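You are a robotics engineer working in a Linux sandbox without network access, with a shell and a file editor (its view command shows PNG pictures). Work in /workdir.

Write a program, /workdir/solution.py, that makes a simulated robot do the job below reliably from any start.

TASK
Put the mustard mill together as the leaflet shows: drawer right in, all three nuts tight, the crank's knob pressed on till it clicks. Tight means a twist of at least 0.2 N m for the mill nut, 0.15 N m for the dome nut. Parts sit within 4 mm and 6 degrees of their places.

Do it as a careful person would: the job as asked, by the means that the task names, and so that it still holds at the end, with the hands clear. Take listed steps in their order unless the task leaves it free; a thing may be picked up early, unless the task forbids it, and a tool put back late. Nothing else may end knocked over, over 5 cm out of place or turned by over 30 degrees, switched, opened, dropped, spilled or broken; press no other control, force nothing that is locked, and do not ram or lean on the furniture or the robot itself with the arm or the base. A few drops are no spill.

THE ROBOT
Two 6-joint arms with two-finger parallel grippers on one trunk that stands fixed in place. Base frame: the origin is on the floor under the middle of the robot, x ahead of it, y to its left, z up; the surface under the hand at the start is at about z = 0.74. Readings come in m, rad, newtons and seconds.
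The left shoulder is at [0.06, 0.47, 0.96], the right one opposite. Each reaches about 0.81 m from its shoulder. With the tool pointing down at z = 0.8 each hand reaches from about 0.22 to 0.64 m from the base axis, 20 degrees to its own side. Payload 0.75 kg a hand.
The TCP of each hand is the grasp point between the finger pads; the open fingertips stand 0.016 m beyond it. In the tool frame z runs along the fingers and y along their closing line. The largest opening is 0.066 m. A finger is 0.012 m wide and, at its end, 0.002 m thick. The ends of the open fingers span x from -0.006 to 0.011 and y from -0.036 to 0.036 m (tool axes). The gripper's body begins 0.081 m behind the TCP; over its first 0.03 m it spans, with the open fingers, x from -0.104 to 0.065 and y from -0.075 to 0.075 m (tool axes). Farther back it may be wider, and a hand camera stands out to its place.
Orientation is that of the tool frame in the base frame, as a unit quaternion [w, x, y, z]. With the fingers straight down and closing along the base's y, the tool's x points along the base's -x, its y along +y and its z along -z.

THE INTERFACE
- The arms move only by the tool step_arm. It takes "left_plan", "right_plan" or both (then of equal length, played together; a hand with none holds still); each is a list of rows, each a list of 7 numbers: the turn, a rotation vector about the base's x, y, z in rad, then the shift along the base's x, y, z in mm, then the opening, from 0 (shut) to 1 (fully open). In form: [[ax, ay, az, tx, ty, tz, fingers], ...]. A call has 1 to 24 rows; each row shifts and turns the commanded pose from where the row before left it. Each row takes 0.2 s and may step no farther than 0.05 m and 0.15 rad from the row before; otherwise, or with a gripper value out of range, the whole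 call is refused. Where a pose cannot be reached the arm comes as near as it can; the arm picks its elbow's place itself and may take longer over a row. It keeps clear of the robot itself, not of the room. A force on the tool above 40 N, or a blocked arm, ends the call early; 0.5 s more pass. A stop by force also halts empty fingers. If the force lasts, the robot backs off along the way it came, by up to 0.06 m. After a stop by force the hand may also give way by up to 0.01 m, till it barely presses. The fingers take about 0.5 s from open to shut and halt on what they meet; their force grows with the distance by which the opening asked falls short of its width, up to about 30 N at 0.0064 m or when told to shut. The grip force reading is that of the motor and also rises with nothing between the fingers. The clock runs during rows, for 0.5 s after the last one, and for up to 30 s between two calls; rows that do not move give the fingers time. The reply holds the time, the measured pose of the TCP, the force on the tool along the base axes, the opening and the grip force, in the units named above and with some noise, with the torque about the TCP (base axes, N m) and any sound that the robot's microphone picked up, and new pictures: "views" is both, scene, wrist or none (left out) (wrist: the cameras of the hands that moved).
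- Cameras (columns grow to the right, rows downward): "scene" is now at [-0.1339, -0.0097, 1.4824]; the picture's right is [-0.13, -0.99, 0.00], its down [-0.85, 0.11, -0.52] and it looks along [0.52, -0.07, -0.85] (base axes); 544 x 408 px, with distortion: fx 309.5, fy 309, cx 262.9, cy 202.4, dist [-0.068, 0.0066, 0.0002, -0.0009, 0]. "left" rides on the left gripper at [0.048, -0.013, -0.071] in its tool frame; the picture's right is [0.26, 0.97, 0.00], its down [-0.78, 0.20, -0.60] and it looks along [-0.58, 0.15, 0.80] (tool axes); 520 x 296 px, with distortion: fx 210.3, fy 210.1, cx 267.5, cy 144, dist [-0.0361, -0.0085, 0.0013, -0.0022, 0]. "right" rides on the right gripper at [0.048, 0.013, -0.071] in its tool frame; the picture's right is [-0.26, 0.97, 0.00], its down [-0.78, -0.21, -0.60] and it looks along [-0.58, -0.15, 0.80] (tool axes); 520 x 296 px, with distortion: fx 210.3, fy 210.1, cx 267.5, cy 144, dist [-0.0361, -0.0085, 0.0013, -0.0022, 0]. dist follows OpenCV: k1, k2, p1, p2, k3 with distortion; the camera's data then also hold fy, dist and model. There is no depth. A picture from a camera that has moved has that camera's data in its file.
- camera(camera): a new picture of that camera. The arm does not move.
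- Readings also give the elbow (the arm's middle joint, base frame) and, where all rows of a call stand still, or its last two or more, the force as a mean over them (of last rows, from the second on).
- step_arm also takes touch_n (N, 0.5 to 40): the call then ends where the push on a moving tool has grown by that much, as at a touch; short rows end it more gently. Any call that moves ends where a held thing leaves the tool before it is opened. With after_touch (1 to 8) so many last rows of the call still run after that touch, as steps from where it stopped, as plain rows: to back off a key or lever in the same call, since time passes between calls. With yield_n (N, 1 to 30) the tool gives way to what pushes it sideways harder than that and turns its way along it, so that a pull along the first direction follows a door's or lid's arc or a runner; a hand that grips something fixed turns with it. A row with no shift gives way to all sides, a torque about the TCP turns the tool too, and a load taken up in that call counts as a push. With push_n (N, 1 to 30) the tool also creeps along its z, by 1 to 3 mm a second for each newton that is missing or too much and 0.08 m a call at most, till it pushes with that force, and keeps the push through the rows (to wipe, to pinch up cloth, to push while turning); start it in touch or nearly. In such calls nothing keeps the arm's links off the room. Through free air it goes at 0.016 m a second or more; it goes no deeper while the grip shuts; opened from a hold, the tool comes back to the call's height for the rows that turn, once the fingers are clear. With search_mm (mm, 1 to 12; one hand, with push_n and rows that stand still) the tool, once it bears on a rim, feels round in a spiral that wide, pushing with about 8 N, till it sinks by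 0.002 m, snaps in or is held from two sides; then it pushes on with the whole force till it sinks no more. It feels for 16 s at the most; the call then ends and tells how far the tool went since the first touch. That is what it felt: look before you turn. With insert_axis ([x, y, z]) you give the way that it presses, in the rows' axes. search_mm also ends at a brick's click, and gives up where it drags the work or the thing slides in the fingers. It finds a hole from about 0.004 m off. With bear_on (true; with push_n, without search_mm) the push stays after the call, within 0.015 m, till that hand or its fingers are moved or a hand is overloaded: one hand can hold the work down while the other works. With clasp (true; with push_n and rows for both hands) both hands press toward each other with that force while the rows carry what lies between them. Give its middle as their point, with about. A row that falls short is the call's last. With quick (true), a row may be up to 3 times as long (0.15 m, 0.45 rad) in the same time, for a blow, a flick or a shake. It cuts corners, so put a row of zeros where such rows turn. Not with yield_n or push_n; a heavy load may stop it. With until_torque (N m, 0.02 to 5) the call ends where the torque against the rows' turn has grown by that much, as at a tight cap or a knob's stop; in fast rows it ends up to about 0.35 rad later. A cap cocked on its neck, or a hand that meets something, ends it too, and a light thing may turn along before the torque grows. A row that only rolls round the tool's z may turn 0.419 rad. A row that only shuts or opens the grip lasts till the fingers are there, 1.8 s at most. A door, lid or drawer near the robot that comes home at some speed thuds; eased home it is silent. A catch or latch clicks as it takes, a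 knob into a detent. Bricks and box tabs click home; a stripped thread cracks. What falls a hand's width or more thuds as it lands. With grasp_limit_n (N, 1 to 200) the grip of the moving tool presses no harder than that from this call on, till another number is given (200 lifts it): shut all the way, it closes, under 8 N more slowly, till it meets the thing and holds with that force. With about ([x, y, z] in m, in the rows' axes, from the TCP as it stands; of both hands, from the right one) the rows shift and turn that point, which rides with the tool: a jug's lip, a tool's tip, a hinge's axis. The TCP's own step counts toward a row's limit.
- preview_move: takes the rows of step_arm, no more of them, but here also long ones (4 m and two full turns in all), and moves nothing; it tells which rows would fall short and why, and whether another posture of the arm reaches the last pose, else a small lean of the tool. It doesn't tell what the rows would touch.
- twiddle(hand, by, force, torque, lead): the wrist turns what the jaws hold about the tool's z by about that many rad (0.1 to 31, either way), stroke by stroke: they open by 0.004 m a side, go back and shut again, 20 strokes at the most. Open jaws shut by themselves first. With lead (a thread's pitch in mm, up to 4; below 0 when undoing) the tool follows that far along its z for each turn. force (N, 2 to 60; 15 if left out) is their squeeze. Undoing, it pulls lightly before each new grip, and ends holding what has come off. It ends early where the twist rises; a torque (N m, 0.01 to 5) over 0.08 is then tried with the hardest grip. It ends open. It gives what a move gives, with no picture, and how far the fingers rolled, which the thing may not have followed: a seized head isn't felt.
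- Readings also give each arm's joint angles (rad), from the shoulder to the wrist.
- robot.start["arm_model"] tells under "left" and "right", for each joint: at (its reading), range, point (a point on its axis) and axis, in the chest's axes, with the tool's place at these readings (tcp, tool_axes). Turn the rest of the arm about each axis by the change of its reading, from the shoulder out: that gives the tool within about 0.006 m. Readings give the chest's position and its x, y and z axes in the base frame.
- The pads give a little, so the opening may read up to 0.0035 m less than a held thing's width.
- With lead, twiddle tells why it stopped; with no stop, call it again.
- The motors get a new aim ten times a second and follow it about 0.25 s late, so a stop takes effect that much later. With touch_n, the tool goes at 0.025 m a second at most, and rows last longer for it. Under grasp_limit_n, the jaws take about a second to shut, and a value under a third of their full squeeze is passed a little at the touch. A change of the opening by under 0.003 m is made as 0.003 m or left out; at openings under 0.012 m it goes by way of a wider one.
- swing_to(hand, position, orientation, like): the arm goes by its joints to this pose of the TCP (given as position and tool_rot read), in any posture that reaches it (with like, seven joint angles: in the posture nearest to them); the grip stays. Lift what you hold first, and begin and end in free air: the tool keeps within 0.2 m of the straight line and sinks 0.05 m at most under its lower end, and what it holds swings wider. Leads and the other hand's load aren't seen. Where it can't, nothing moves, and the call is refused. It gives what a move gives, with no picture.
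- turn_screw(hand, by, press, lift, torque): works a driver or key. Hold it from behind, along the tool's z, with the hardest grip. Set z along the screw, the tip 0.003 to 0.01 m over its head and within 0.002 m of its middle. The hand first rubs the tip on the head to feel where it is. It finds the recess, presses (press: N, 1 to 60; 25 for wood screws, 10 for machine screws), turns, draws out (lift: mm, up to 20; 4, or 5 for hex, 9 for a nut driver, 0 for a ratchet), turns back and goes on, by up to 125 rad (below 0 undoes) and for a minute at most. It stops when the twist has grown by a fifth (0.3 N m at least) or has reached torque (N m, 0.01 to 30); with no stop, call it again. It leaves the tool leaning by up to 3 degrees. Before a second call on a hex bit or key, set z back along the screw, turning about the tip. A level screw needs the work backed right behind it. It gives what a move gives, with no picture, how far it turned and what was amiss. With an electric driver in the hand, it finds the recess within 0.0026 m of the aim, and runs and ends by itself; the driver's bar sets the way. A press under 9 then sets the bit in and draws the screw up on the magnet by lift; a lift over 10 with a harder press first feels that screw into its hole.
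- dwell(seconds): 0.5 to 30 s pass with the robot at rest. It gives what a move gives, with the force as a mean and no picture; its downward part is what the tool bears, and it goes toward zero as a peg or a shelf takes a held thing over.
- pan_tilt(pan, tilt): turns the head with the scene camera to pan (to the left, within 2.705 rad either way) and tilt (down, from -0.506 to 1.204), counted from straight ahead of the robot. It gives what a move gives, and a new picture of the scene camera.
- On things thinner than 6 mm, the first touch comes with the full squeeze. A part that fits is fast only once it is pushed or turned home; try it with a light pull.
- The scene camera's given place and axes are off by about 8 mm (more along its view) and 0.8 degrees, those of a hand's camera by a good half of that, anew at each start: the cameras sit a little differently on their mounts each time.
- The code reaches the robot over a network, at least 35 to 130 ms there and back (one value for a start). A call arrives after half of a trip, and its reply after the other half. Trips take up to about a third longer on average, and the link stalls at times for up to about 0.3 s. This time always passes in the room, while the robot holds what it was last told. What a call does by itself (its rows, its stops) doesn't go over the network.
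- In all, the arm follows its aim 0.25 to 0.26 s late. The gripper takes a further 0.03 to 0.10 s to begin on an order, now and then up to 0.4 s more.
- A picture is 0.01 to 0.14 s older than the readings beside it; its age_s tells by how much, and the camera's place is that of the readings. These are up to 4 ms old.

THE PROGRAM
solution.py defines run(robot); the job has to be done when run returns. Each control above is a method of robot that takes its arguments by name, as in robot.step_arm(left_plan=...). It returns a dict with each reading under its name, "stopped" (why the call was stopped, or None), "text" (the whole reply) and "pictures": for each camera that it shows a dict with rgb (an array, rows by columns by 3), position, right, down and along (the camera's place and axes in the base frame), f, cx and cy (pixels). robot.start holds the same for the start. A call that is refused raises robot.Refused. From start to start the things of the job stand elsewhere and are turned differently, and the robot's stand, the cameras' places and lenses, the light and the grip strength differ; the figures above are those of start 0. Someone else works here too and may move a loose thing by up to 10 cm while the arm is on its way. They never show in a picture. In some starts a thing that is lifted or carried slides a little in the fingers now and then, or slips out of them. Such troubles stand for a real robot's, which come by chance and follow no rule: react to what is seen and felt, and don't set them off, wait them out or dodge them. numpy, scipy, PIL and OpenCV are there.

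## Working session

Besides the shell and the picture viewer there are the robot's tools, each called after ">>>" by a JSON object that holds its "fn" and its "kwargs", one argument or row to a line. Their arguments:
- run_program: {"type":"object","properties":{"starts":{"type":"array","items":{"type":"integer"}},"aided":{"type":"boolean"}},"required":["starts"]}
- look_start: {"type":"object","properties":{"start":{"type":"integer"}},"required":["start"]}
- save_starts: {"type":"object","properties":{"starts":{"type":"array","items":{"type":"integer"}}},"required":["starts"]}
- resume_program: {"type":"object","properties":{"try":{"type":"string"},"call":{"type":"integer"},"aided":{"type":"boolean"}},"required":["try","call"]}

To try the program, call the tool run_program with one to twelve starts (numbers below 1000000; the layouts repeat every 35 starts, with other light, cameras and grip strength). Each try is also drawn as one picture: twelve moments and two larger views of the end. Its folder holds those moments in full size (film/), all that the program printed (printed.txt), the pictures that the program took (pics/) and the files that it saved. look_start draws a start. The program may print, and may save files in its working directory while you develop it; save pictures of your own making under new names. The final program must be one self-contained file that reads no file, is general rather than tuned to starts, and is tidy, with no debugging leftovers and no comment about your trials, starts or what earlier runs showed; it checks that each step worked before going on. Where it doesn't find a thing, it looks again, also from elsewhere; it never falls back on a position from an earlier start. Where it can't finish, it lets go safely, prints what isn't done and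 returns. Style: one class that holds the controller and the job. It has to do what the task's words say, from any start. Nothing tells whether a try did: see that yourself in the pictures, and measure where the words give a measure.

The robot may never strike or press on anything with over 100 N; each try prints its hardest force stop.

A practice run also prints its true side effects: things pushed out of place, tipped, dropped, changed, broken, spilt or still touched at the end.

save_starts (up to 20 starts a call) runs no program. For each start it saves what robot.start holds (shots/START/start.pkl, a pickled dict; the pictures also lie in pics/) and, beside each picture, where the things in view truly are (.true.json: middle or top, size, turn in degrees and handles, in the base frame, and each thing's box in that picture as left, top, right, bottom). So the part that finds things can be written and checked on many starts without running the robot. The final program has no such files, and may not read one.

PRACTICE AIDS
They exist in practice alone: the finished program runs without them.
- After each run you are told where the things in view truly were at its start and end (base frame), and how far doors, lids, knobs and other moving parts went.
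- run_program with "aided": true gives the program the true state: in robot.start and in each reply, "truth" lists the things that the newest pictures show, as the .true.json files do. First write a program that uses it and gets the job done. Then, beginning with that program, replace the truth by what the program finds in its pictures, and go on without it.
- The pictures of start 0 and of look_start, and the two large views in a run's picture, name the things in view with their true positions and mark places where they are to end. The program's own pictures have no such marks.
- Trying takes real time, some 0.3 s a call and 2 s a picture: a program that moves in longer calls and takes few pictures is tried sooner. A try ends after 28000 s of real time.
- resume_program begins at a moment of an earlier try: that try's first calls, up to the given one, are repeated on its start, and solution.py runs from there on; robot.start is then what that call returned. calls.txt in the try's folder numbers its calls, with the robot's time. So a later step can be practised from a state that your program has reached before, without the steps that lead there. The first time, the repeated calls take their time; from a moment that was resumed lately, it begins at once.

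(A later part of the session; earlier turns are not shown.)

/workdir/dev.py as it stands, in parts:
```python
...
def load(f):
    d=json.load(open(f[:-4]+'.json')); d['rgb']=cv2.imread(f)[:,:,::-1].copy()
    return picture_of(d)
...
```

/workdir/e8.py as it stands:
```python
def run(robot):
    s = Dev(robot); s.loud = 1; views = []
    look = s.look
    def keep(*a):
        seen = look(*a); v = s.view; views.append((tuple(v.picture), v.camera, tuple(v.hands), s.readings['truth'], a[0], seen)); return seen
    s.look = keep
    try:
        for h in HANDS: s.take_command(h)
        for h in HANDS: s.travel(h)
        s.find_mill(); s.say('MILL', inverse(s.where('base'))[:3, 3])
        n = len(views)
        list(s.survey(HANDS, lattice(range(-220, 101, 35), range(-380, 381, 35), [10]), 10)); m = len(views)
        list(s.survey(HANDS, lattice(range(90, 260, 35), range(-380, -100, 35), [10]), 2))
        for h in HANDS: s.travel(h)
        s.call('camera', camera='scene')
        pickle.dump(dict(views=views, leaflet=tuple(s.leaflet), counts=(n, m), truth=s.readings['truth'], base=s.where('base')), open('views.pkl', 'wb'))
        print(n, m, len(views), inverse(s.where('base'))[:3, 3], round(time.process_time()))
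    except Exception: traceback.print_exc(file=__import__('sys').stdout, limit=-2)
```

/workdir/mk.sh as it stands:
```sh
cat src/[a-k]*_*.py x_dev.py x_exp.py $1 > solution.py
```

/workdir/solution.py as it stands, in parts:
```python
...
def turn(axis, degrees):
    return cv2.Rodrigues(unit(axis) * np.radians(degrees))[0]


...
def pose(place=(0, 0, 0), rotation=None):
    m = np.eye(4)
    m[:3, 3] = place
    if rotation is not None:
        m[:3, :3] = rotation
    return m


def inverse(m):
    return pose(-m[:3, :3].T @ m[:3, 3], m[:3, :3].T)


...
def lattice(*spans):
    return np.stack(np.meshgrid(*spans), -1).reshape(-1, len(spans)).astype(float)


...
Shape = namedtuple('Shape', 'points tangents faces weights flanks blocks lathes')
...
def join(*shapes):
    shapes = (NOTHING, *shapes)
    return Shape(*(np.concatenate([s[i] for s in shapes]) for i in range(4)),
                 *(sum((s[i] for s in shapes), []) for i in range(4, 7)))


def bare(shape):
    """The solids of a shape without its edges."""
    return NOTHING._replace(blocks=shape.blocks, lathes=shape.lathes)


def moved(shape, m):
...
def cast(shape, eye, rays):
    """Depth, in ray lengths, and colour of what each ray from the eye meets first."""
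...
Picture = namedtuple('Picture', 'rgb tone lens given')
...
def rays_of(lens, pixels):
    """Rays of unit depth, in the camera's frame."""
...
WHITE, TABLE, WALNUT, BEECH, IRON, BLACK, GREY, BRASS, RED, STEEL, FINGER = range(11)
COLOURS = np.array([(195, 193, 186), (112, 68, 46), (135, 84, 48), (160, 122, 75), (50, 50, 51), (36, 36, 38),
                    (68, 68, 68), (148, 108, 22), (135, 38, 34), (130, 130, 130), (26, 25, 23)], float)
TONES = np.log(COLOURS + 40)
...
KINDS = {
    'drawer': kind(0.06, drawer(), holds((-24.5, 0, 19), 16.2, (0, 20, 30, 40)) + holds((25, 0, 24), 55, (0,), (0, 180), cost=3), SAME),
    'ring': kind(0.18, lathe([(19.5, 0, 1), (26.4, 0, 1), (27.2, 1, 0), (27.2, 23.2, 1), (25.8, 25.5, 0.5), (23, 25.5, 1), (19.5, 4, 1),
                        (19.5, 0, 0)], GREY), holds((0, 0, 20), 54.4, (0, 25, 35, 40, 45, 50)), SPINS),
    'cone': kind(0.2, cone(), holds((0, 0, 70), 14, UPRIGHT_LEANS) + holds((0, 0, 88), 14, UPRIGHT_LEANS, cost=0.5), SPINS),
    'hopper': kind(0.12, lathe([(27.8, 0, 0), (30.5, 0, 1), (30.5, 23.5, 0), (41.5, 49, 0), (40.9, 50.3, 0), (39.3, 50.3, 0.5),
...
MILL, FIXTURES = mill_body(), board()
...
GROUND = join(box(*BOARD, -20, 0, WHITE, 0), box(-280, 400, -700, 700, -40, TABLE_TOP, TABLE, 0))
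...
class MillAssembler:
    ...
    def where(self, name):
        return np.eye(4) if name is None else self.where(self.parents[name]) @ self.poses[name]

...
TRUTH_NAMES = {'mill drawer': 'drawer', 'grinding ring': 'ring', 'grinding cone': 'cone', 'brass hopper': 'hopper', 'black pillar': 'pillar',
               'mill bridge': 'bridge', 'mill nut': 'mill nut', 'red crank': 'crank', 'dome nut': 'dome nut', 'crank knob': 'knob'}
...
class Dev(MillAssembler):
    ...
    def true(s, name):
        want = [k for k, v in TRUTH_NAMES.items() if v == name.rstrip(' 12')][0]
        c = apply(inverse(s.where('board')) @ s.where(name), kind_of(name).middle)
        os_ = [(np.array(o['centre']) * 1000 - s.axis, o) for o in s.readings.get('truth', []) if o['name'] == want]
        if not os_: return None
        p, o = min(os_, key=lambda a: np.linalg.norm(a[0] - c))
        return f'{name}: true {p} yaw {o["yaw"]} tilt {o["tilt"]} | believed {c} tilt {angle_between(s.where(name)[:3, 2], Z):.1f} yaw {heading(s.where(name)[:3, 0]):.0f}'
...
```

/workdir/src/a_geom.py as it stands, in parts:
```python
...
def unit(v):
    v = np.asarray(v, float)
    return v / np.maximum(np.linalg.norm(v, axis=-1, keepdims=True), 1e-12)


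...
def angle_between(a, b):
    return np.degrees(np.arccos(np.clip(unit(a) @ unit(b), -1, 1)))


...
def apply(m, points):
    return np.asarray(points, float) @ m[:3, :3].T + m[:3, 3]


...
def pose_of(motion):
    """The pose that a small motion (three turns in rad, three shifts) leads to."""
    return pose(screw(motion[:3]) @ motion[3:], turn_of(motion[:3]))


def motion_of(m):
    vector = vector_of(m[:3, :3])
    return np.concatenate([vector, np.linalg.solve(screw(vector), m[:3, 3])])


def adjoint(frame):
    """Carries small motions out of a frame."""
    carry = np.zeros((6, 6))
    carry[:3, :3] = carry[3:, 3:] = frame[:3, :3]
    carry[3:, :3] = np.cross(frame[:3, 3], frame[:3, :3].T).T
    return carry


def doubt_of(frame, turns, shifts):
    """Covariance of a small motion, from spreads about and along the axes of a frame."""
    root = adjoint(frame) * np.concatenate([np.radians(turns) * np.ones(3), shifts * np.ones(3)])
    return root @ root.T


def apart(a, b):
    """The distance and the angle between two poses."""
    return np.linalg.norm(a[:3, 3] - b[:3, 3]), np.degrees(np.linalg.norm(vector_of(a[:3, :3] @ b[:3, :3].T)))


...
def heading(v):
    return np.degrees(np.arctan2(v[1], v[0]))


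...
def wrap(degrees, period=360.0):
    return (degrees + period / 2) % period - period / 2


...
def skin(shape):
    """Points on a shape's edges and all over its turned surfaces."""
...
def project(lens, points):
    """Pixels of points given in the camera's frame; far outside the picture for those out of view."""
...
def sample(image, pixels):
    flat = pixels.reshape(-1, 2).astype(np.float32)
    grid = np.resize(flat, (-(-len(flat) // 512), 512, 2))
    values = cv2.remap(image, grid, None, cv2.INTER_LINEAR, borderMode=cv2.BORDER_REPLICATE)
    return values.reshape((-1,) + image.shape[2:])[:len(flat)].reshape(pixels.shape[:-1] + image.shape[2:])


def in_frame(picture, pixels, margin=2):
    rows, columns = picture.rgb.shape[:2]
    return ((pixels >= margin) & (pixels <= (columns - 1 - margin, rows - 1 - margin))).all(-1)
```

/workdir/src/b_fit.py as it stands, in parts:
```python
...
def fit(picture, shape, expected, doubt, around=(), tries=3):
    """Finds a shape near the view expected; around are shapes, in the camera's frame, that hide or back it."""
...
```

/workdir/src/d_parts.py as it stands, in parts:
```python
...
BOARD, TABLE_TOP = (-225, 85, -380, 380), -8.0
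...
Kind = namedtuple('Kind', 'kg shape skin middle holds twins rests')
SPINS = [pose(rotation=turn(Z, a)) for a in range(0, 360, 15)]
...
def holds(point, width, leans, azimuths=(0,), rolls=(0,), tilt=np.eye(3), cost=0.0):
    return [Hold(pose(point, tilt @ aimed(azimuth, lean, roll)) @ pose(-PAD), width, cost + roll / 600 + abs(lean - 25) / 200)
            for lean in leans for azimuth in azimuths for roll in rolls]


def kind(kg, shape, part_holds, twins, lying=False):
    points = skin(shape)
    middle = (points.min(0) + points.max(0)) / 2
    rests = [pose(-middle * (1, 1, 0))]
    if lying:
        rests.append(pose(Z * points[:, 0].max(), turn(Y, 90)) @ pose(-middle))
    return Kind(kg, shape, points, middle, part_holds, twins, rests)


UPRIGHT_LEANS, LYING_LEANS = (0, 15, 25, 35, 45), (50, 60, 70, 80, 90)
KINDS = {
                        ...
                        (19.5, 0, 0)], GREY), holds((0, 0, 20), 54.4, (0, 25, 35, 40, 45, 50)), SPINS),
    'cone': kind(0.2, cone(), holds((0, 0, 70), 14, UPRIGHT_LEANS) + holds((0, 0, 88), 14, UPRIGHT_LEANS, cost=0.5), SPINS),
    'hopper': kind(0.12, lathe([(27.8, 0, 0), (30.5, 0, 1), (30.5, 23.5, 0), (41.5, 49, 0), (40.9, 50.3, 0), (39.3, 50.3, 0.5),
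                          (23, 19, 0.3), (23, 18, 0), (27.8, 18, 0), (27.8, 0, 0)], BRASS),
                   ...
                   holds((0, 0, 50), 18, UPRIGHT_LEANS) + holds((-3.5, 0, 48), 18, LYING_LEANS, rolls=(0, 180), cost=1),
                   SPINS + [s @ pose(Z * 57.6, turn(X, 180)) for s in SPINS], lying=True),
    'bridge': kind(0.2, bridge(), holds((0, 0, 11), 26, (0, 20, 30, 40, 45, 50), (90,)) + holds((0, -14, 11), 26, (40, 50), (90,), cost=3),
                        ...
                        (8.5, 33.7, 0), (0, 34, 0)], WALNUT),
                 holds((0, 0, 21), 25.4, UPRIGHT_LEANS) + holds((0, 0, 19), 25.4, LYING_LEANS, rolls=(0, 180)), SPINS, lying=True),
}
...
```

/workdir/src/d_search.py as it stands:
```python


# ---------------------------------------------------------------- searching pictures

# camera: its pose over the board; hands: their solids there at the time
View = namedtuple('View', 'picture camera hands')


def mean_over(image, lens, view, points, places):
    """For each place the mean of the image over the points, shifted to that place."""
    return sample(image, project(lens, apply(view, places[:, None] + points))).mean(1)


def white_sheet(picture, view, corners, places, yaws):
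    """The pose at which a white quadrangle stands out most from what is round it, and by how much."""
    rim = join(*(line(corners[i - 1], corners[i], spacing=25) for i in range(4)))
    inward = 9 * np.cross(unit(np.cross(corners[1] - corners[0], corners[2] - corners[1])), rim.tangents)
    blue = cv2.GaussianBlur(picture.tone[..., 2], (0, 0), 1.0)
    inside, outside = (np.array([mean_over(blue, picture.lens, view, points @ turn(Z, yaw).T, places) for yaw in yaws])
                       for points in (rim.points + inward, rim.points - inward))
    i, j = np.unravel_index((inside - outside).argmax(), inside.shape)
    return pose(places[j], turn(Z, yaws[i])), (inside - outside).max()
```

View /workdir/pics/m.png

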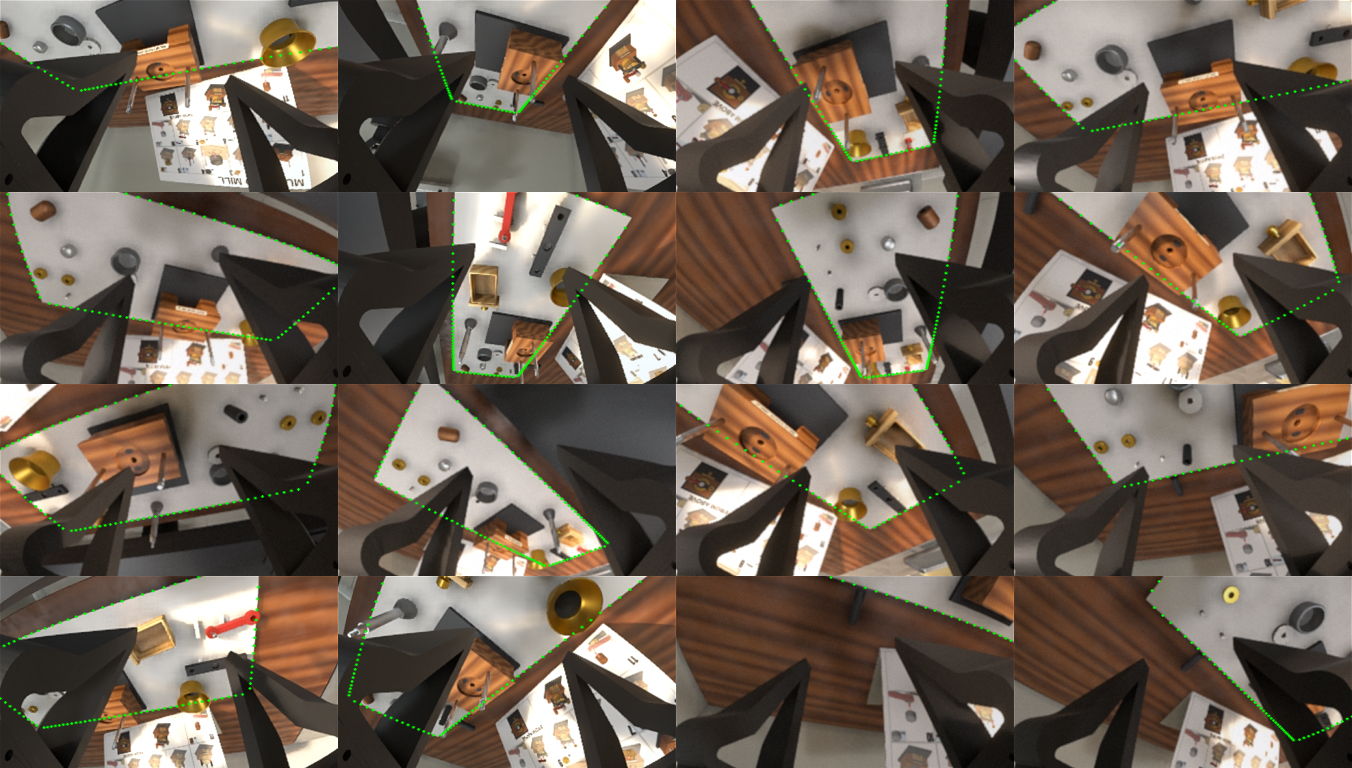

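>>> {"fn": "run_program", "kwargs": {
  "starts": [0,3,9,16,20,21,29,33],
  "aided": true
}}

```text
start 0: the program ran to its end; ended at 114 s after 47 calls; force stops 0; side effects: none; picture: runs/035_start0/film.png
truly, at the start (base frame, m): mill drawer middle [0.325, 0.106, 0.766], turned 4.0 degrees; grinding ring middle [0.354, -0.25, 0.761], turned 8.0 degrees; grinding cone middle [0.317, -0.113, 0.809], turned -1.0 degrees; brass hopper middle [0.544, 0.202, 0.773], turned 117.0 degrees; black pillar middle [0.527, -0.206, 0.777], turned -92.0 degrees; black pillar middle [0.629, -0.342, 0.749], turned -90.0 degrees; mill bridge middle [0.46, 0.223, 0.76], turned -90.0 degrees; red crank middle [0.395, 0.255, 0.761], turned -73.0 degrees; mill nut middle [0.466, -0.275, 0.755], turned -166.0 degrees; mill nut middle [0.559, -0.395, 0.755], turned -13.0 degrees; dome nut middle [0.34, -0.351, 0.757], turned -31.0 degrees; crank knob middle [0.44, -0.404, 0.761], turned 72.0 degrees; mill body middle [0.482, -0.067, 0.821], turned -90.0 degrees; mill work board middle [0.44, -0.067, 0.752], turned -90.0 degrees; mustard mill leaflet middle [0.751, -0.061, 0.873], turned -100.0 degrees
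truly, at the end (base frame, m): mill drawer middle [0.325, 0.106, 0.766], turned 4.0 degrees; grinding ring middle [0.354, -0.25, 0.761], turned 8.0 degrees; grinding cone middle [0.317, -0.113, 0.809], turned -1.0 degrees; brass hopper middle [0.544, 0.202, 0.773], turned 117.0 degrees; black pillar middle [0.527, -0.206, 0.777], turned -92.0 degrees; black pillar middle [0.629, -0.342, 0.749], turned -90.0 degrees; mill bridge middle [0.46, 0.223, 0.76], turned -90.0 degrees; red crank middle [0.395, 0.255, 0.761], turned -73.0 degrees; mill nut middle [0.466, -0.275, 0.755], turned -166.0 degrees; mill nut middle [0.559, -0.395, 0.755], turned -13.0 degrees; dome nut middle [0.34, -0.351, 0.757], turned -31.0 degrees; crank knob middle [0.44, -0.404, 0.761], turned 72.0 degrees
4 14 16 [511.2 -62.7 751.2] 9

start 3: the program ran to its end; ended at 114 s after 46 calls; force stops 0; side effects: none; picture: runs/035_start3/film.png
truly, at the start (base frame, m): mill drawer middle [0.347, 0.088, 0.766], turned 49.0 degrees; grinding ring middle [0.316, -0.121, 0.761], turned 43.0 degrees; grinding cone middle [0.524, -0.384, 0.809], turned 52.0 degrees; brass hopper middle [0.551, 0.232, 0.773], turned -31.0 degrees; black pillar middle [0.563, -0.299, 0.777], turned 134.0 degrees; black pillar middle [0.667, -0.338, 0.769], turned 165.0 degrees; mill bridge middle [0.46, 0.223, 0.76], turned -90.0 degrees; red crank middle [0.356, 0.229, 0.765], turned 162.0 degrees; mill nut middle [0.417, -0.277, 0.755], turned 47.0 degrees; mill nut middle [0.398, -0.394, 0.755], turned -31.0 degrees; dome nut middle [0.365, -0.252, 0.757], turned 114.0 degrees; crank knob middle [0.295, -0.404, 0.761], turned 23.0 degrees; mill work board middle [0.44, -0.067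, 0.752], turned -90.0 degrees; mill body middle [0.482, -0.067, 0.821], turned -90.0 degrees
truly, at the end (base frame, m): mill drawer middle [0.347, 0.088, 0.766], turned 49.0 degrees; grinding ring middle [0.316, -0.121, 0.761], turned 43.0 degrees; grinding cone middle [0.524, -0.384, 0.809], turned 52.0 degrees; brass hopper middle [0.551, 0.232, 0.773], turned -31.0 degrees; black pillar middle [0.563, -0.299, 0.777], turned 134.0 degrees; black pillar middle [0.667, -0.338, 0.769], turned 165.0 degrees; mill bridge middle [0.46, 0.223, 0.76], turned -90.0 degrees; red crank middle [0.356, 0.229, 0.765], turned 162.0 degrees; mill nut middle [0.417, -0.277, 0.755], turned 47.0 degrees; mill nut middle [0.398, -0.394, 0.755], turned -31.0 degrees; dome nut middle [0.365, -0.252, 0.757], turned 114.0 degrees; crank knob middle [0.295, -0.404, 0.761], turned 23.0 degrees
4 14 16 [508.9 -69.9 751.2] 9

start 9: the program ran to its end; ended at 111 s after 48 calls; force stops 0; side effects: none; picture: runs/035_start9/film.png
truly, at the start (base frame, m): mill drawer middle [0.386, 0.098, 0.766], turned 172.0 degrees; grinding ring middle [0.395, -0.167, 0.761], turned -90.0 degrees; grinding cone middle [0.537, -0.18, 0.809], turned 147.0 degrees; brass hopper middle [0.575, 0.148, 0.773], turned -90.0 degrees; black pillar middle [0.643, -0.243, 0.777], turned -96.0 degrees; black pillar middle [0.752, -0.271, 0.769], turned -88.0 degrees; mill bridge middle [0.51, 0.273, 0.76], turned -90.0 degrees; red crank middle [0.442, 0.247, 0.767], turned 67.0 degrees; mill nut middle [0.551, -0.275, 0.755], turned -87.0 degrees; mill nut middle [0.553, -0.318, 0.755], turned 4.0 degrees; dome nut middle [0.47, -0.242, 0.757], turned -42.0 degrees; crank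 knob middle [0.363, -0.313, 0.761], turned -43.0 degrees; mill work board middle [0.49, -0.017, 0.752], turned -90.0 degrees; mill body middle [0.532, -0.017, 0.821], turned -90.0 degrees
truly, at the end (base frame, m): mill drawer middle [0.386, 0.098, 0.766], turned 172.0 degrees; grinding ring middle [0.395, -0.167, 0.761], turned -90.0 degrees; grinding cone middle [0.537, -0.18, 0.809], turned 147.0 degrees; brass hopper middle [0.575, 0.148, 0.773], turned -90.0 degrees; black pillar middle [0.643, -0.243, 0.777], turned -96.0 degrees; black pillar middle [0.752, -0.271, 0.769], turned -88.0 degrees; mill bridge middle [0.51, 0.273, 0.76], turned -90.0 degrees; red crank middle [0.442, 0.247, 0.767], turned 67.0 degrees; mill nut middle [0.551, -0.275, 0.755], turned -87.0 degrees; mill nut middle [0.553, -0.318, 0.755], turned 4.0 degrees; dome nut middle [0.47, -0.242, 0.757], turned -42.0 degrees; crank knob middle [0.363, -0.313, 0.761], turned -43.0 degrees
4 14 16 [555.8 -18.8 749.9] 9

start 16: the program ran to its end; ended at 110 s after 46 calls; force stops 0; side effects: none; picture: runs/035_start16/film.png
truly, at the start (base frame, m): mill drawer middle [0.321, 0.022, 0.766], turned 172.0 degrees; grinding ring middle [0.341, -0.227, 0.761], turned -150.0 degrees; grinding cone middle [0.448, -0.474, 0.809], turned -179.0 degrees; brass hopper middle [0.557, 0.138, 0.773], turned 18.0 degrees; black pillar middle [0.52, -0.307, 0.777], turned 71.0 degrees; black pillar middle [0.583, -0.442, 0.777], turned 22.0 degrees; mill bridge middle [0.46, 0.123, 0.76], turned -90.0 degrees; red crank middle [0.356, 0.176, 0.761], turned 40.0 degrees; mill nut middle [0.406, -0.336, 0.755], turned -90.0 degrees; mill nut middle [0.473, -0.401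, 0.755], turned 71.0 degrees; dome nut middle [0.373, -0.378, 0.757], turned 13.0 degrees; crank knob middle [0.31, -0.42, 0.761], turned 52.0 degrees; mill body middle [0.482, -0.167, 0.821], turned -90.0 degrees; mill work board middle [0.44, -0.167, 0.752], turned -90.0 degrees; mustard mill leaflet middle [0.73, -0.239, 0.873], turned -85.0 degrees
truly, at the end (base frame, m): mill drawer middle [0.321, 0.022, 0.766], turned 172.0 degrees; grinding ring middle [0.341, -0.227, 0.761], turned -150.0 degrees; grinding cone middle [0.448, -0.474, 0.809], turned -179.0 degrees; brass hopper middle [0.557, 0.138, 0.773], turned 18.0 degrees; black pillar middle [0.52, -0.307, 0.777], turned 71.0 degrees; black pillar middle [0.583, -0.442, 0.777], turned 22.0 degrees; mill bridge middle [0.46, 0.123, 0.76], turned -90.0 degrees; red crank middle [0.356, 0.176, 0.761], turned 40.0 degrees; mill nut middle [0.406, -0.336, 0.755], turned -90.0 degrees; mill nut middle [0.473, -0.401, 0.755], turned 71.0 degrees; dome nut middle [0.373, -0.378, 0.757], turned 13.0 degrees; crank knob middle [0.31, -0.42, 0.761], turned 52.0 degrees; steel tray middle [0.51, 0.605, 0.751], turned -90.0 degrees
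4 14 16 [ 510.8 -170.6  749.7] 9

start 20: the program ran to its end; ended at 128 s after 52 calls; force stops 0; side effects: none; picture: runs/035_start20/film.png
truly, at the start (base frame, m): mill drawer middle [0.271, -0.023, 0.766], turned 93.0 degrees; grinding ring middle [0.221, -0.146, 0.761], turned 176.0 degrees; grinding cone middle [0.221, -0.272, 0.809], turned 109.0 degrees; brass hopper middle [0.437, 0.014, 0.773], turned 166.0 degrees; black pillar middle [0.457, -0.348, 0.777], turned 69.0 degrees; black pillar middle [0.48, -0.429, 0.777], turned 65.0 degrees; mill bridge middle [0.36, 0.123, 0.76], turned -90.0 degrees; red crank middle [0.292, 0.18, 0.765], turned -109.0 degrees; mill nut middle [0.391, -0.395, 0.755], turned -111.0 degrees; mill nut middle [0.383, -0.48, 0.755], turned -140.0 degrees; dome nut middle [0.307, -0.401, 0.757], turned 99.0 degrees; crank knob middle [0.269, -0.494, 0.761], turned -26.0 degrees; mill body middle [0.382, -0.167, 0.821], turned -90.0 degrees; mill work board middle [0.34, -0.167, 0.752], turned -90.0 degrees; mustard mill leaflet middle [0.637, -0.126, 0.873], turned -87.0 degrees
truly, at the end (base frame, m): mill drawer middle [0.271, -0.023, 0.766], turned 93.0 degrees; grinding ring middle [0.221, -0.146, 0.761], turned 176.0 degrees; grinding cone middle [0.221, -0.272, 0.809], turned 109.0 degrees; brass hopper middle [0.437, 0.014, 0.773], turned 166.0 degrees; black pillar middle [0.457, -0.348, 0.777], turned 69.0 degrees; black pillar middle [0.48, -0.429, 0.777], turned 65.0 degrees; mill bridge middle [0.36, 0.123, 0.76], turned -90.0 degrees; red crank middle [0.292, 0.18, 0.765], turned -109.0 degrees; mill nut middle [0.391, -0.395, 0.755], turned -111.0 degrees; mill nut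 middle [0.383, -0.48, 0.755], turned -140.0 degrees; dome nut middle [0.307, -0.401, 0.757], turned 99.0 degrees; crank knob middle [0.269, -0.494, 0.761], turned -26.0 degrees; steel tray middle [0.41, 0.605, 0.751], turned -90.0 degrees
4 14 16 [ 408.9 -165.3  748.1] 10

start 21: the program ran to its end; ended at 97 s after 45 calls; force stops 0; side effects: none; picture: runs/035_start21/film.png
truly, at the start (base frame, m): mill drawer middle [0.421, 0.145, 0.766], turned 94.0 degrees; grinding ring middle [0.356, -0.012, 0.761], turned -81.0 degrees; grinding cone middle [0.554, -0.179, 0.809], turned -72.0 degrees; brass hopper middle [0.592, 0.211, 0.773], turned -68.0 degrees; black pillar middle [0.785, -0.283, 0.769], turned 69.0 degrees; black pillar middle [0.587, -0.119, 0.777], turned 165.0 degrees; mill bridge middle [0.51, 0.273, 0.76], turned -90.0 degrees; red crank middle [0.383, 0.303, 0.761], turned -116.0 degrees; mill nut middle [0.476, -0.19, 0.755], turned 82.0 degrees; mill nut middle [0.467, -0.311, 0.755], turned -31.0 degrees; dome nut middle [0.343, -0.251, 0.757], turned 166.0 degrees; crank knob middle [0.379, -0.3, 0.761], turned -73.0 degrees; mill work board middle [0.49, -0.017, 0.752], turned -90.0 degrees; mill body middle [0.532, -0.017, 0.821], turned -90.0 degrees
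truly, at the end (base frame, m): mill drawer middle [0.421, 0.145, 0.766], turned 94.0 degrees; grinding ring middle [0.356, -0.012, 0.761], turned -81.0 degrees; grinding cone middle [0.554, -0.179, 0.809], turned -72.0 degrees; brass hopper middle [0.592, 0.211, 0.773], turned -68.0 degrees; black pillar middle [0.785, -0.283, 0.769], turned 69.0 degrees; black pillar middle [0.587, -0.119, 0.777], turned 165.0 degrees; mill bridge middle [0.51, 0.273, 0.76], turned -90.0 degrees; red crank middle [0.383, 0.303, 0.761], turned -116.0 degrees; mill nut middle [0.476, -0.19, 0.755], turned 82.0 degrees; mill nut middle [0.467, -0.311, 0.755], turned -31.0 degrees; dome nut middle [0.343, -0.251, 0.757], turned 166.0 degrees; crank knob middle [0.379, -0.3, 0.761], turned -73.0 degrees
4 14 16 [559.3 -15.2 752. ] 8

start 29: the program ran to its end; ended at 104 s after 45 calls; force stops 0; side effects: none; picture: runs/035_start29/film.png
truly, at the start (base frame, m): mill drawer middle [0.387, 0.13, 0.766], turned 145.0 degrees; grinding ring middle [0.369, -0.165, 0.761], turned -15.0 degrees; grinding cone middle [0.355, -0.291, 0.809], turned -91.0 degrees; brass hopper middle [0.596, 0.233, 0.773], turned -25.0 degrees; black pillar middle [0.696, -0.309, 0.769], turned -162.0 degrees; black pillar middle [0.594, -0.206, 0.777], turned 110.0 degrees; mill bridge middle [0.51, 0.223, 0.76], turned -90.0 degrees; red crank middle [0.367, 0.265, 0.761], turned -111.0 degrees; mill nut middle [0.459, -0.351, 0.755], turned 48.0 degrees; mill nut middle [0.551, -0.378, 0.755], turned -156.0 degrees; dome nut middle [0.424, -0.26, 0.757], turned -172.0 degrees; crank knob middle [0.415, -0.372, 0.765], turned -90.0 degrees; mill work board middle [0.49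, -0.067, 0.752], turned -90.0 degrees; mill body middle [0.532, -0.067, 0.821], turned -90.0 degrees
truly, at the end (base frame, m): mill drawer middle [0.387, 0.13, 0.766], turned 145.0 degrees; grinding ring middle [0.369, -0.165, 0.761], turned -15.0 degrees; grinding cone middle [0.355, -0.291, 0.809], turned -91.0 degrees; brass hopper middle [0.596, 0.233, 0.773], turned -25.0 degrees; black pillar middle [0.696, -0.309, 0.769], turned -162.0 degrees; black pillar middle [0.594, -0.206, 0.777], turned 110.0 degrees; mill bridge middle [0.51, 0.223, 0.76], turned -90.0 degrees; red crank middle [0.367, 0.265, 0.761], turned -111.0 degrees; mill nut middle [0.459, -0.351, 0.755], turned 48.0 degrees; mill nut middle [0.551, -0.378, 0.755], turned -156.0 degrees; dome nut middle [0.424, -0.26, 0.757], turned -172.0 degrees; crank knob middle [0.415, -0.372, 0.765], turned -90.0 degrees
4 14 16 [557.4 -71.7 749.8] 8

start 33: the program ran to its end; ended at 102 s after 45 calls; force stops 0; side effects: none; picture: runs/035_start33/film.png
truly, at the start (base frame, m): mill drawer middle [0.433, 0.128, 0.766], turned -82.0 degrees; grinding ring middle [0.376, -0.052, 0.761], turned -28.0 degrees; grinding cone middle [0.572, -0.336, 0.809], turned 27.0 degrees; brass hopper middle [0.609, 0.28, 0.773], turned 111.0 degrees; black pillar middle [0.639, -0.164, 0.777], turned 19.0 degrees; black pillar middle [0.76, -0.3, 0.769], turned 90.0 degrees; mill bridge middle [0.51, 0.273, 0.76], turned -90.0 degrees; red crank middle [0.374, 0.268, 0.764], turned 116.0 degrees; mill nut middle [0.48, -0.309, 0.755], turned 179.0 degrees; mill nut middle [0.463, -0.361, 0.755], turned 173.0 degrees; dome nut middle [0.428, -0.277, 0.757], turned 8.0 degrees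; crank knob middle [0.375, -0.349, 0.761], turned 19.0 degrees; mill work board middle [0.49, -0.017, 0.752], turned -90.0 degrees; mill body middle [0.532, -0.017, 0.821], turned -90.0 degrees
truly, at the end (base frame, m): mill drawer middle [0.433, 0.128, 0.766], turned -82.0 degrees; grinding ring middle [0.376, -0.052, 0.761], turned -28.0 degrees; grinding cone middle [0.572, -0.336, 0.809], turned 27.0 degrees; brass hopper middle [0.609, 0.28, 0.773], turned 111.0 degrees; black pillar middle [0.639, -0.164, 0.777], turned 19.0 degrees; black pillar middle [0.76, -0.3, 0.769], turned 90.0 degrees; mill bridge middle [0.51, 0.273, 0.76], turned -90.0 degrees; red crank middle [0.374, 0.268, 0.764], turned 116.0 degrees; mill nut middle [0.48, -0.309, 0.755], turned 179.0 degrees; mill nut middle [0.463, -0.361, 0.755], turned 173.0 degrees; dome nut middle [0.428, -0.277, 0.757], turned 8.0 degrees; crank knob middle [0.375, -0.349, 0.761], turned 19.0 degrees
4 14 16 [560.2 -18.6 751.5] 8
```

```bash
cd /workdir && cat >> src/d_search.py <<'EOF'


def backdrop(view, furniture):
    """Depth and colour of the known things at every second pixel of a view."""
    rows, columns = view.picture.rgb[::2, ::2].shape[:2]
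    rays = rays_of(view.picture.lens, 2 * lattice(range(columns), range(rows)))
    return [a.reshape(rows, columns) for a in cast(moved(join(furniture, view.hands), inverse(view.camera)), np.zeros(3), rays)]


def levelled(picture, colours):
    """The tones at every second pixel as under an even white light, going by the board or else the table."""
    rgb = cv2.GaussianBlur(picture.rgb, (0, 0), 0.9)[::2, ::2]
    ground = WHITE if (colours == WHITE).sum() > 300 else TABLE
    if (colours == ground).any():
        rgb = rgb * COLOURS[ground] / np.maximum(np.percentile(rgb[colours == ground], 60, axis=0), 5)
    light = ndimage.grey_closing(np.where(colours == WHITE, rgb[..., 2] / COLOURS[WHITE, 2], 0), 41)
    light = ndimage.gaussian_filter(np.where(light > 0.5, np.clip(light, 0.7, 1.6), 1), 3)
    return np.log(rgb / light[..., None] + 40)
EOF
sh mk.sh e8.py; cat > t_d.py <<'EOF'
import sys,pickle,time,glob,json
exec(open('/workdir/solution.py').read())
np.set_printoptions(precision=2)
def data(d):
    D=pickle.load(open(d+'/views.pkl','rb')); k=int(d.split('start')[1])%35
    T=json.load(open(glob.glob(f'shots/{k}/pics/*scene.true.json')[0])); T=T if isinstance(T,list) else T['things']
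    b=[o for o in T if o['name']=='mill body'][0]; ax=np.array([b['centre'][0]*1000+28,b['centre'][1]*1000,748])
    views=[View(Picture(*v[0]),v[1],Shape(*v[2])) for v in D['views']]
    furn=bare(join(GROUND,FIXTURES,Shape(*D['leaflet']),MILL))
    truth=[(TRUTH_NAMES[o['name']],np.array(o['centre'])*1000-ax,o) for o in T if o['name'] in TRUTH_NAMES]
    return views,furn,truth,D
DIRS=sorted(glob.glob('runs/03[45]_*'))
EOF
cat > t_col.py <<'EOF'
exec(open('t_d.py').read())
import collections
S=collections.defaultdict(list); M=np.array([[1/3,1/3,1/3],[1,0,-1],[-.5,1,-.5]])
for d in DIRS:
    views,furn,truth,D=data(d)
    parts=[]
    for n,c,o in truth:
        if o['tilt'] and n!='knob': continue
        R=turn(Z,o['yaw']+(90 if n in('drawer','bridge') else 0))@turn(X,o['tilt'])
        parts.append((n,moved(bare(KINDS[n].shape),pose(c,R)@pose(-KINDS[n].middle))))
    for v in views[2::2]:
        dep,col=backdrop(v,furn); t=levelled(v.picture,col)@M.T
        d2,c2=backdrop(v,join(furn,*[p for _,p in parts]))
        for c in range(11):
            m=ndimage.binary_erosion((c2==c)&(d2<450))
            for nm,mm in ((('part',c),m&(d2<dep-1)),(('back',c),m&(d2>=dep-1))):
                if mm.sum()>3: S[nm].append(t[mm][np.random.randint(0,mm.sum(),60)])
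names='WHITE TABLE WALNUT BEECH IRON BLACK GREY BRASS RED STEEL FINGER'.split()
for k in sorted(S):
    a=np.concatenate(S[k]); q=np.percentile(a,[5,16,50,84,95],axis=0)
    print(k[0],f'{names[k[1]]:7s}',len(S[k]),'nominal',M@TONES[k[1]],'lum',q[:,0],'rb',q[:,1],'g',q[:,2], 'rgb',(np.exp(np.linalg.solve(M,q[2]))-40).round())
EOF
time python t_col.py
```

```text
back WHITE   70 nominal [5.44 0.04 0.01] lum [5.14 5.34 5.43 5.45 5.47] rb [0.01 0.02 0.04 0.05 0.07] g [0.   0.01 0.01 0.02 0.02] rgb [190. 189. 182.]
back TABLE   70 nominal [ 4.72  0.57 -0.06] lum [4.51 4.59 4.71 4.9  5.1 ] rb [0.12 0.28 0.42 0.51 0.55] g [-0.06 -0.05 -0.04 -0.03  0.  ] rgb [99. 68. 51.]
back WALNUT  69 nominal [ 4.82  0.69 -0.  ] lum [4.45 4.58 4.8  5.   5.17] rb [0.29 0.42 0.52 0.59 0.68] g [-0.03 -0.02 -0.01  0.01  0.03] rgb [119.  81.  54.]
back IRON    70 nominal [ 4.5  -0.01 -0.01] lum [4.26 4.42 4.6  4.74 4.91] rb [-0.03 -0.02 -0.01  0.03  0.09] g [-0.02 -0.01 -0.    0.01  0.01] rgb [59. 59. 60.]
back STEEL   69 nominal [5.14 0.   0.  ] lum [4.61 4.88 5.38 5.54 5.66] rb [-0.01  0.02  0.05  0.21  0.4 ] g [-0.03  0.    0.01  0.02  0.04] rgb [181. 178. 170.]
back FINGER  70 nominal [4.17 0.05 0.01] lum [4.04 4.15 4.3  4.6  5.22] rb [-0.01  0.02  0.05  0.09  0.14] g [-0.01 -0.    0.01  0.02  0.02] rgb [36. 34. 32.]
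part WALNUT  17 nominal [ 4.82  0.69 -0.  ] lum [4.42 4.54 4.75 4.93 5.45] rb [0.03 0.29 0.44 0.54 0.57] g [-0.04 -0.03 -0.02  0.01  0.02] rgb [104.  74.  53.]
part BEECH   39 nominal [5.04 0.55 0.07] lum [4.54 4.68 4.89 5.14 5.32] rb [0.27 0.37 0.43 0.5  0.55] g [0.02 0.03 0.05 0.07 0.08] rgb [123.  98.  65.]
part IRON    29 nominal [ 4.5  -0.01 -0.01] lum [4.33 4.44 4.57 4.73 5.37] rb [-0.02 -0.02 -0.    0.03  0.05] g [-0.01 -0.    0.    0.01  0.01] rgb [57. 57. 57.]
part BLACK   42 nominal [ 4.34 -0.03 -0.01] lum [4.17 4.28 4.42 4.59 4.88] rb [-0.01  0.    0.03  0.06  0.3 ] g [-0.02 -0.01  0.    0.01  0.02] rgb [44. 43. 42.]
part GREY    50 nominal [4.68 0.   0.  ] lum [4.46 4.58 4.76 4.96 5.4 ] rb [-0.02 -0.    0.01  0.03  0.04] g [-0.01 -0.    0.01  0.01  0.02] rgb [77. 77. 75.]
part BRASS   62 nominal [4.79 1.11 0.32] lum [4.52 4.64 4.81 5.04 5.35] rb [0.29 0.62 0.81 0.92 1.06] g [0.02 0.15 0.21 0.24 0.26] rgb [132. 102.  36.]
part RED     13 nominal [ 4.61  0.86 -0.38] lum [4.4  4.47 4.67 4.92 5.  ] rb [0.3  0.44 0.56 0.73 0.81] g [-0.33 -0.3  -0.23 -0.16 -0.1 ] rgb [112.  51.  47.]
part STEEL   45 nominal [5.14 0.   0.  ] lum [4.84 4.96 5.1  5.33 5.44] rb [-0.01  0.01  0.04  0.08  0.13] g [-0.02  0.    0.01  0.01  0.02] rgb [127. 126. 121.]
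real	0m20.469s
user	0m39.935s
sys	0m0.449s
```

```bash
cd /workdir && python - <<'EOF'
p='src/d_search.py'; s=open(p).read()
s=s.replace('''View = namedtuple('View', 'picture camera hands')
''','''View = namedtuple('View', 'picture camera hands')
Find = namedtuple('Find', 'score pose doubt')
# Lightness, warmth and greenness of a tone, and those of each colour as it looks from afar, with their spreads.
HUE_AXES = np.array([(1 / 3, 1 / 3, 1 / 3), (1, 0, -1), (-0.5, 1, -0.5)])
HUES = np.array([(5.42, 0.04, 0.01), (4.72, 0.42, -0.04), (4.78, 0.47, -0.015), (4.9, 0.43, 0.05), (4.58, 0.01, 0), (4.42, 0.03, 0),
                 (4.76, 0.01, 0), (4.83, 0.78, 0.2), (4.68, 0.58, -0.23), (5.08, 0.04, 0)])
HUE_SPREADS = (0.22, 0.06, 0.03) + np.abs(HUES) * (0, 0.14, 0.18) - np.outer(np.arange(10) == WHITE, (0.07, 0, 0))
CELL, LAYERS = 4.0, np.array([4, 11, 18, 26, 35, 45, 56, 72, 92, 112])
''')
s+='''

def evidence(view, furniture):
    """The depth of the known things, and for each colour how much each second pixel looks like it rather than like them."""
    depth, colours = backdrop(view, furniture)
    hues = levelled(view.picture, colours) @ HUE_AXES.T
    like = np.exp(-0.5 * (((hues[:, :, None] - HUES) / HUE_SPREADS) ** 2).sum(-1))
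    known = (colours >= 0) & (colours < STEEL)
    usual = np.where(known[..., None], np.take_along_axis(like, (colours * known)[..., None], -1), like)
    return np.minimum(depth, 9999).astype(np.float32), ((like - usual) / (like + usual + 0.15) - 0.3 * (like < 0.03)).astype(np.float32)


def clearness(view, depth, points):
    """Where points over the board lie among every second pixel, and how well the view shows them."""
    points = apply(inverse(view.camera), points)
    pixels = project(view.picture.lens, points)
    shown = in_frame(view.picture, pixels) & (sample(cv2.erode(depth, np.ones((3, 3))), pixels / 2) > points[..., 2] - 12)
    return pixels / 2, shown * (points[..., 2] > 30) * (250 / np.maximum(np.linalg.norm(points, axis=-1), 200)) ** 3


def ground_at(places):
    x, y = places[..., 0], places[..., 1]
    return np.where((BOARD[0] < x) & (x < BOARD[1]) & (BOARD[2] < y) & (y < BOARD[3]), 0, TABLE_TOP)


def core(shape):
    """Some points just under a shape's surface, with their colours."""
    low, high = skin(shape).min(0), skin(shape).max(0)
    targets = lattice(*(np.linspace(a, b, int((b - a) / 5) + 3)[1:-1] for a, b in zip(low, high)))
    points, colours = [], []
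    for way in (X, -X, Y, -Y, Z, Z):
        rays = unit(targets - 2000 * way)
        depth, colour = cast(shape, 2000 * way, rays)
        points += list(2000 * way + rays[colour >= 0] * (depth[colour >= 0, None] + 2))
        colours += list(colour[colour >= 0])
    pick = np.random.default_rng(0).permutation(len(points))[:70]
    return np.array(points)[pick], np.array(colours)[pick]


class_ = None
'''
s=s.replace("\n\nclass_ = None\n","")
s+='''

def colour_hull(views, proofs, places):
    """For each colour and layer over the places, how far the views agree that something of that colour is there."""
    cells = (places + ground_at(places)[..., None] * Z + LAYERS[:, None, None, None] * Z).astype(np.float32)
    total, weight = np.zeros(cells.shape[:3] + (len(HUES),), np.float32), np.full(cells.shape[:3], 0.4)
    for view, (depth, votes) in zip(views, proofs):
        pixels, clear = clearness(view, depth, cells)
        column, row = pixels[clear > 0].round().astype(int).T
        total[clear > 0] += clear[clear > 0, None] * votes[row, column]
        weight += clear
    return np.moveaxis(total / weight[..., None], -1, 0)


def proposals(kind_, hull, places, count):
    """The poses at which a part's colours answer the hull best."""
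    points, colours = core(kind_.shape)
    padded, options = np.pad(hull, ((0, 0), (0, 0), (25, 25), (25, 25)), constant_values=-0.5), []
    rows, columns = places.shape[:2]
    for rest, lift in itertools.product(kind_.rests, (0, 7)):
        round_ = len(kind_.twins) >= len(SPINS) and abs(rest[2, 2]) > 0.99
        for yaw in range(0, 360, 360 if round_ else 15):
            lie = pose(lift * Z, turn(Z, yaw)) @ rest
            at = apply(lie, points)
            layers = np.abs(at[:, 2:] - LAYERS).argmin(1)
            score = np.mean([padded[colour, layer, j:j + rows, i:i + columns]
                             for colour, layer, (i, j) in zip(colours, layers, (at[:, :2] / CELL).round().astype(int) + 25)], 0)
            peaks = np.argwhere((score == ndimage.maximum_filter(score, 7)) & (score > 0.02))
            options += [(score[j, i] - lift / 300, pose(places[j, i] + ground_at(places[j, i]) * Z) @ lie) for j, i in peaks]
    chosen = []
    for score, m in sorted(options, key=lambda option: -option[0]):
        if len(chosen) < count and all(mismatch(kind_, m, other) > (14, 25) for _, other in chosen):
            chosen.append((score, m))
    return chosen
'''
s=s.replace("all(mismatch(kind_, m, other) > (14, 25) for _, other in chosen)","all((mismatch(kind_, m, other) > (14, 25)).any() for _, other in chosen)")
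s+='''

def mismatch(kind_, a, b):
    """By what distance and angle a part's pose differs from another, or from the twin of that which is nearest."""
    middle = pose(kind_.middle)
    angles = [np.degrees(np.arccos(np.clip((np.trace(a[:3, :3].T @ b[:3, :3] @ twin[:3, :3]) - 1) / 2, -1, 1))) for twin in kind_.twins]
    return np.array([apart(a @ middle, b @ middle)[0], angle_between(a[:3, 2], b[:3, 2] * np.sign(b[:3, 2] @ a[:3, 2] + 2 * (len(kind_.twins) == len(SPINS))))
                     if len(kind_.twins) >= len(SPINS) else min(angles)])


def refined(kind_, m, doubt, views, proofs, furniture):
    """Draws a part's pose onto its edges in the views that show it best; scores it by edges and colours."""
    points, colours = core(kind_.shape)
    clear = [clearness(view, depth, apply(m, points))[1].mean() for view, (depth, _) in zip(views, proofs)]
    best = [i for i in np.argsort(clear)[::-1][:4] if clear[i] > 0.15 * max(clear)]
    matches = {}
    for i in best + best[:2]:
        view, expected = views[i], inverse(views[i].camera) @ m
        slopes = adjoint(expected)
        spread = slopes @ doubt @ slopes.T + doubt_of(expected @ pose(kind_.middle), 0.5, 1.3)
        found = fit(view.picture, kind_.shape, expected, spread, [moved(join(furniture, view.hands), inverse(view.camera))], 2)
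        matches[i] = found.match
        if found.match > 0.4:
            gain = np.linalg.solve(spread, slopes @ doubt).T
            m, doubt = m @ pose_of(gain @ motion_of(found.view @ inverse(expected))), doubt - gain @ (spread - found.doubt) @ gain.T
    total, weight = 0, 0.2
    for view, (depth, votes) in zip(views, proofs):
        pixels, shown = clearness(view, depth, apply(m, points))
        column, row = pixels[shown > 0].round().astype(int).T
        total, weight = total + shown[shown > 0] @ votes[row, column, colours[shown > 0]] / len(points), weight + shown.mean()
    return Find((np.average(list(matches.values()), weights=[clear[i] for i in matches]) if best else 0, total / weight), m, doubt)
'''
s=s.replace("def core(shape):","_cores = {}\ndef core(shape):\n    if id(shape) not in _cores: _cores[id(shape)] = core_(shape)\n    return _cores[id(shape)]\ndef core_(shape):")
open(p,'w').write(s)

p='src/d_parts.py'; s=open(p).read()
old=s[s.index("def kind(kg"):s.index("UPRIGHT_LEANS, LYING")]
new='''def kind(kg, shape, part_holds, twins, tilts=(0,)):
    points = skin(shape)
    middle = (points.min(0) + points.max(0)) / 2
    rests = [pose(rotation=turn(Y, tilt)) @ pose(-middle) for tilt in tilts]
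    return Kind(kg, shape, points, middle, part_holds, twins, [pose(-apply(rest, points)[:, 2].min() * Z) @ rest for rest in rests])


'''
s=s.replace(old,new)
s=s.replace("for s in SPINS], lying=True),","for s in SPINS], (0, 90, 45)),").replace("SPINS, lying=True),","SPINS, (0, 90)),")
s=s.replace("holds((0, 0, 88), 14, UPRIGHT_LEANS, cost=0.5), SPINS),","holds((0, 0, 88), 14, UPRIGHT_LEANS, cost=0.5)\n                 + holds((0, 0, 62), 14, LYING_LEANS, rolls=(0, 180), cost=3), SPINS, (0, 96.6)),")
open(p,'w').write(s)
EOF
sh mk.sh e8.py; cat > t_det.py <<'EOF'
exec(open('t_d.py').read())
ORDER=['drawer','hopper','crank','bridge','ring','cone','knob','mill nut','mill nut','pillar','pillar','dome nut']
for d in [x for x in DIRS if x.split('start')[1] in sys.argv[1:]]:
    views,furn,truth,D=data(d); t=time.time()
    proofs=[evidence(v,furn) for v in views]
    xs,ys=np.arange(-260,261,CELL),np.arange(-420,421,CELL); places=lattice(xs,ys,[0]).reshape(len(ys),len(xs),3)
    hull=colour_hull(views,proofs,places); print(d,'hull',round(time.time()-t,1))
    for n in dict.fromkeys(ORDER):
        K=KINDS[n]; out=[]
        for sc,m in proposals(K,hull,places,5):
            tilt=10 if n=='crank' else 2
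            frame=pose(K.middle,m[:3,:3].T)
            f=refined(K,m,doubt_of(frame,(tilt,tilt,7),(3,3,3)),views,proofs,furn)
            c=apply(f.pose,K.middle); e,o=min([(np.linalg.norm(c-p),i) for i,(nn,p,o) in enumerate(truth) if nn==n]); o=truth[o][2]
            yaw=heading(f.pose[:3,0])-90*(n in('drawer','bridge'))-o['yaw'] if n in('drawer','bridge','crank') else heading(f.pose[:3,2])+90-o['yaw'] if o['tilt']>30 else 0
            out.append(f"{sc:.2f}>{f.score[0]:.2f}/{f.score[1]:.2f} e{e:.0f} y{wrap(yaw):.0f} t{angle_between(f.pose[:3,2],Z)-o['tilt']:.0f}")
        print(f'  {n:9s}',' | '.join(out))
    print('  time',round(time.time()-t,1))
EOF
export OMP_NUM_THREADS=1 OPENBLAS_NUM_THREADS=1; python t_det.py 6 > /tmp/a.txt 2>&1 & python t_det.py 30 > /tmp/b.txt 2>&1; wait; cat /tmp/a.txt /tmp/b.txt
```

```text
runs/034_start6 hull 2.7
  drawer    0.42>0.64/0.56 e2 y0 t1 | 0.32>0.48/0.41 e22 y-179 t1 | 0.25>0.64/0.56 e3 y-1 t1 | 0.23>0.41/0.34 e20 y-170 t3 | 0.12>0.28/0.10 e13 y142 t0
  hopper    0.40>0.64/0.46 e3 y0 t1
  crank     0.11>0.75/0.19 e4 y0 t1 | 0.07>0.47/0.10 e20 y4 t-4 | 0.06>0.50/0.12 e6 y-177 t-4
  bridge    0.52>0.73/0.69 e4 y180 t12 | 0.32>0.48/0.45 e42 y180 t14 | 0.21>0.49/0.42 e51 y180 t13 | 0.21>0.22/0.16 e405 y165 t0 | 0.21>0.56/0.60 e10 y-180 t12
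  ring      0.63>0.65/0.71 e5 y0 t1 | 0.10>0.25/0.04 e409 y0 t0
  cone      0.45>0.78/0.54 e2 y0 t1 | 0.45>0.38/0.51 e286 y0 t97 | 0.41>0.39/0.40 e286 y0 t96 | 0.40>0.33/0.44 e221 y0 t97 | 0.39>0.28/0.43 e247 y0 t97
  knob      0.61>0.82/0.63 e3 y179 t1 | 0.59>0.75/0.61 e3 y-1 t1 | 0.57>0.82/0.63 e3 y180 t1 | 0.57>0.40/-0.10 e8 y-91 t-7 | 0.55>0.33/0.50 e7 y61 t3
  mill nut  0.58>0.30/0.63 e505 y0 t0 | 0.44>0.66/0.48 e5 y0 t4 | 0.44>0.30/0.43 e519 y0 t0 | 0.36>0.65/0.31 e2 y0 t2 | 0.17>0.43/0.15 e416 y0 t0
  pillar    0.65>0.56/0.68 e438 y0 t88 | 0.62>0.63/0.67 e5 y0 t1 | 0.61>0.63/0.58 e4 y180 t1 | 0.57>0.55/0.66 e438 y0 t92 | 0.55>0.50/0.50 e501 y0 t91
  dome nut  0.59>0.48/0.66 e118 y0 t1 | 0.56>0.60/0.59 e303 y0 t2 | 0.48>0.45/0.51 e129 y0 t1 | 0.46>0.47/0.54 e598 y0 t0 | 0.41>0.59/0.27 e509 y0 t0
  time 12.1
runs/034_start30 hull 2.6
  drawer    0.63>0.77/0.70 e1 y0 t1 | 0.51>0.47/0.52 e20 y174 t3 | 0.34>0.42/0.46 e16 y-166 t1 | 0.32>0.49/0.60 e6 y8 t4 | 0.29>0.33/0.28 e18 y145 t1
  hopper    0.41>0.73/0.44 e2 y0 t0
  crank     0.26>0.83/0.38 e2 y-0 t4 | 0.25>0.64/0.36 e1 y178 t3 | 0.08>0.57/0.32 e9 y-180 t1
  bridge    0.60>0.80/0.74 e2 y0 t1 | 0.31>0.80/0.75 e2 y0 t1 | 0.30>0.32/0.23 e340 y19 t2 | 0.29>0.64/0.62 e21 y178 t5 | 0.26>0.58/0.53 e49 y-179 t3
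  ring      0.51>0.66/0.61 e2 y0 t3
  cone      0.50>0.40/0.49 e59 y0 t97 | 0.50>0.77/0.60 e2 y0 t0 | 0.49>0.42/0.54 e77 y0 t100 | 0.43>0.42/0.38 e391 y0 t101 | 0.40>0.38/0.43 e68 y0 t94
  knob      0.57>0.90/0.67 e2 y180 t-3 | 0.56>0.83/0.62 e3 y-0 t1 | 0.53>0.53/-0.04 e8 y-91 t-7 | 0.53>0.83/0.63 e3 y-1 t1 | 0.53>0.51/0.57 e4 y131 t-82
  mill nut  0.51>0.31/0.49 e423 y0 t0 | 0.48>0.82/0.50 e3 y0 t3 | 0.46>0.82/0.56 e2 y0 t0 | 0.42>0.42/0.42 e394 y0 t1 | 0.41>0.34/0.47 e407 y0 t1
  pillar    0.66>0.59/0.70 e442 y-164 t41 | 0.66>0.51/0.70 e498 y16 t42 | 0.66>0.38/0.69 e478 y-165 t42 | 0.65>0.51/0.69 e457 y16 t41 | 0.63>0.51/0.71 e458 y-164 t41
  dome nut  0.59>0.55/0.62 e85 y0 t1 | 0.58>0.64/0.64 e171 y0 t1 | 0.52>0.55/0.57 e184 y0 t0 | 0.50>0.47/0.57 e158 y0 t1 | 0.41>0.89/0.52 e1 y0 t2
  time 11.2
```

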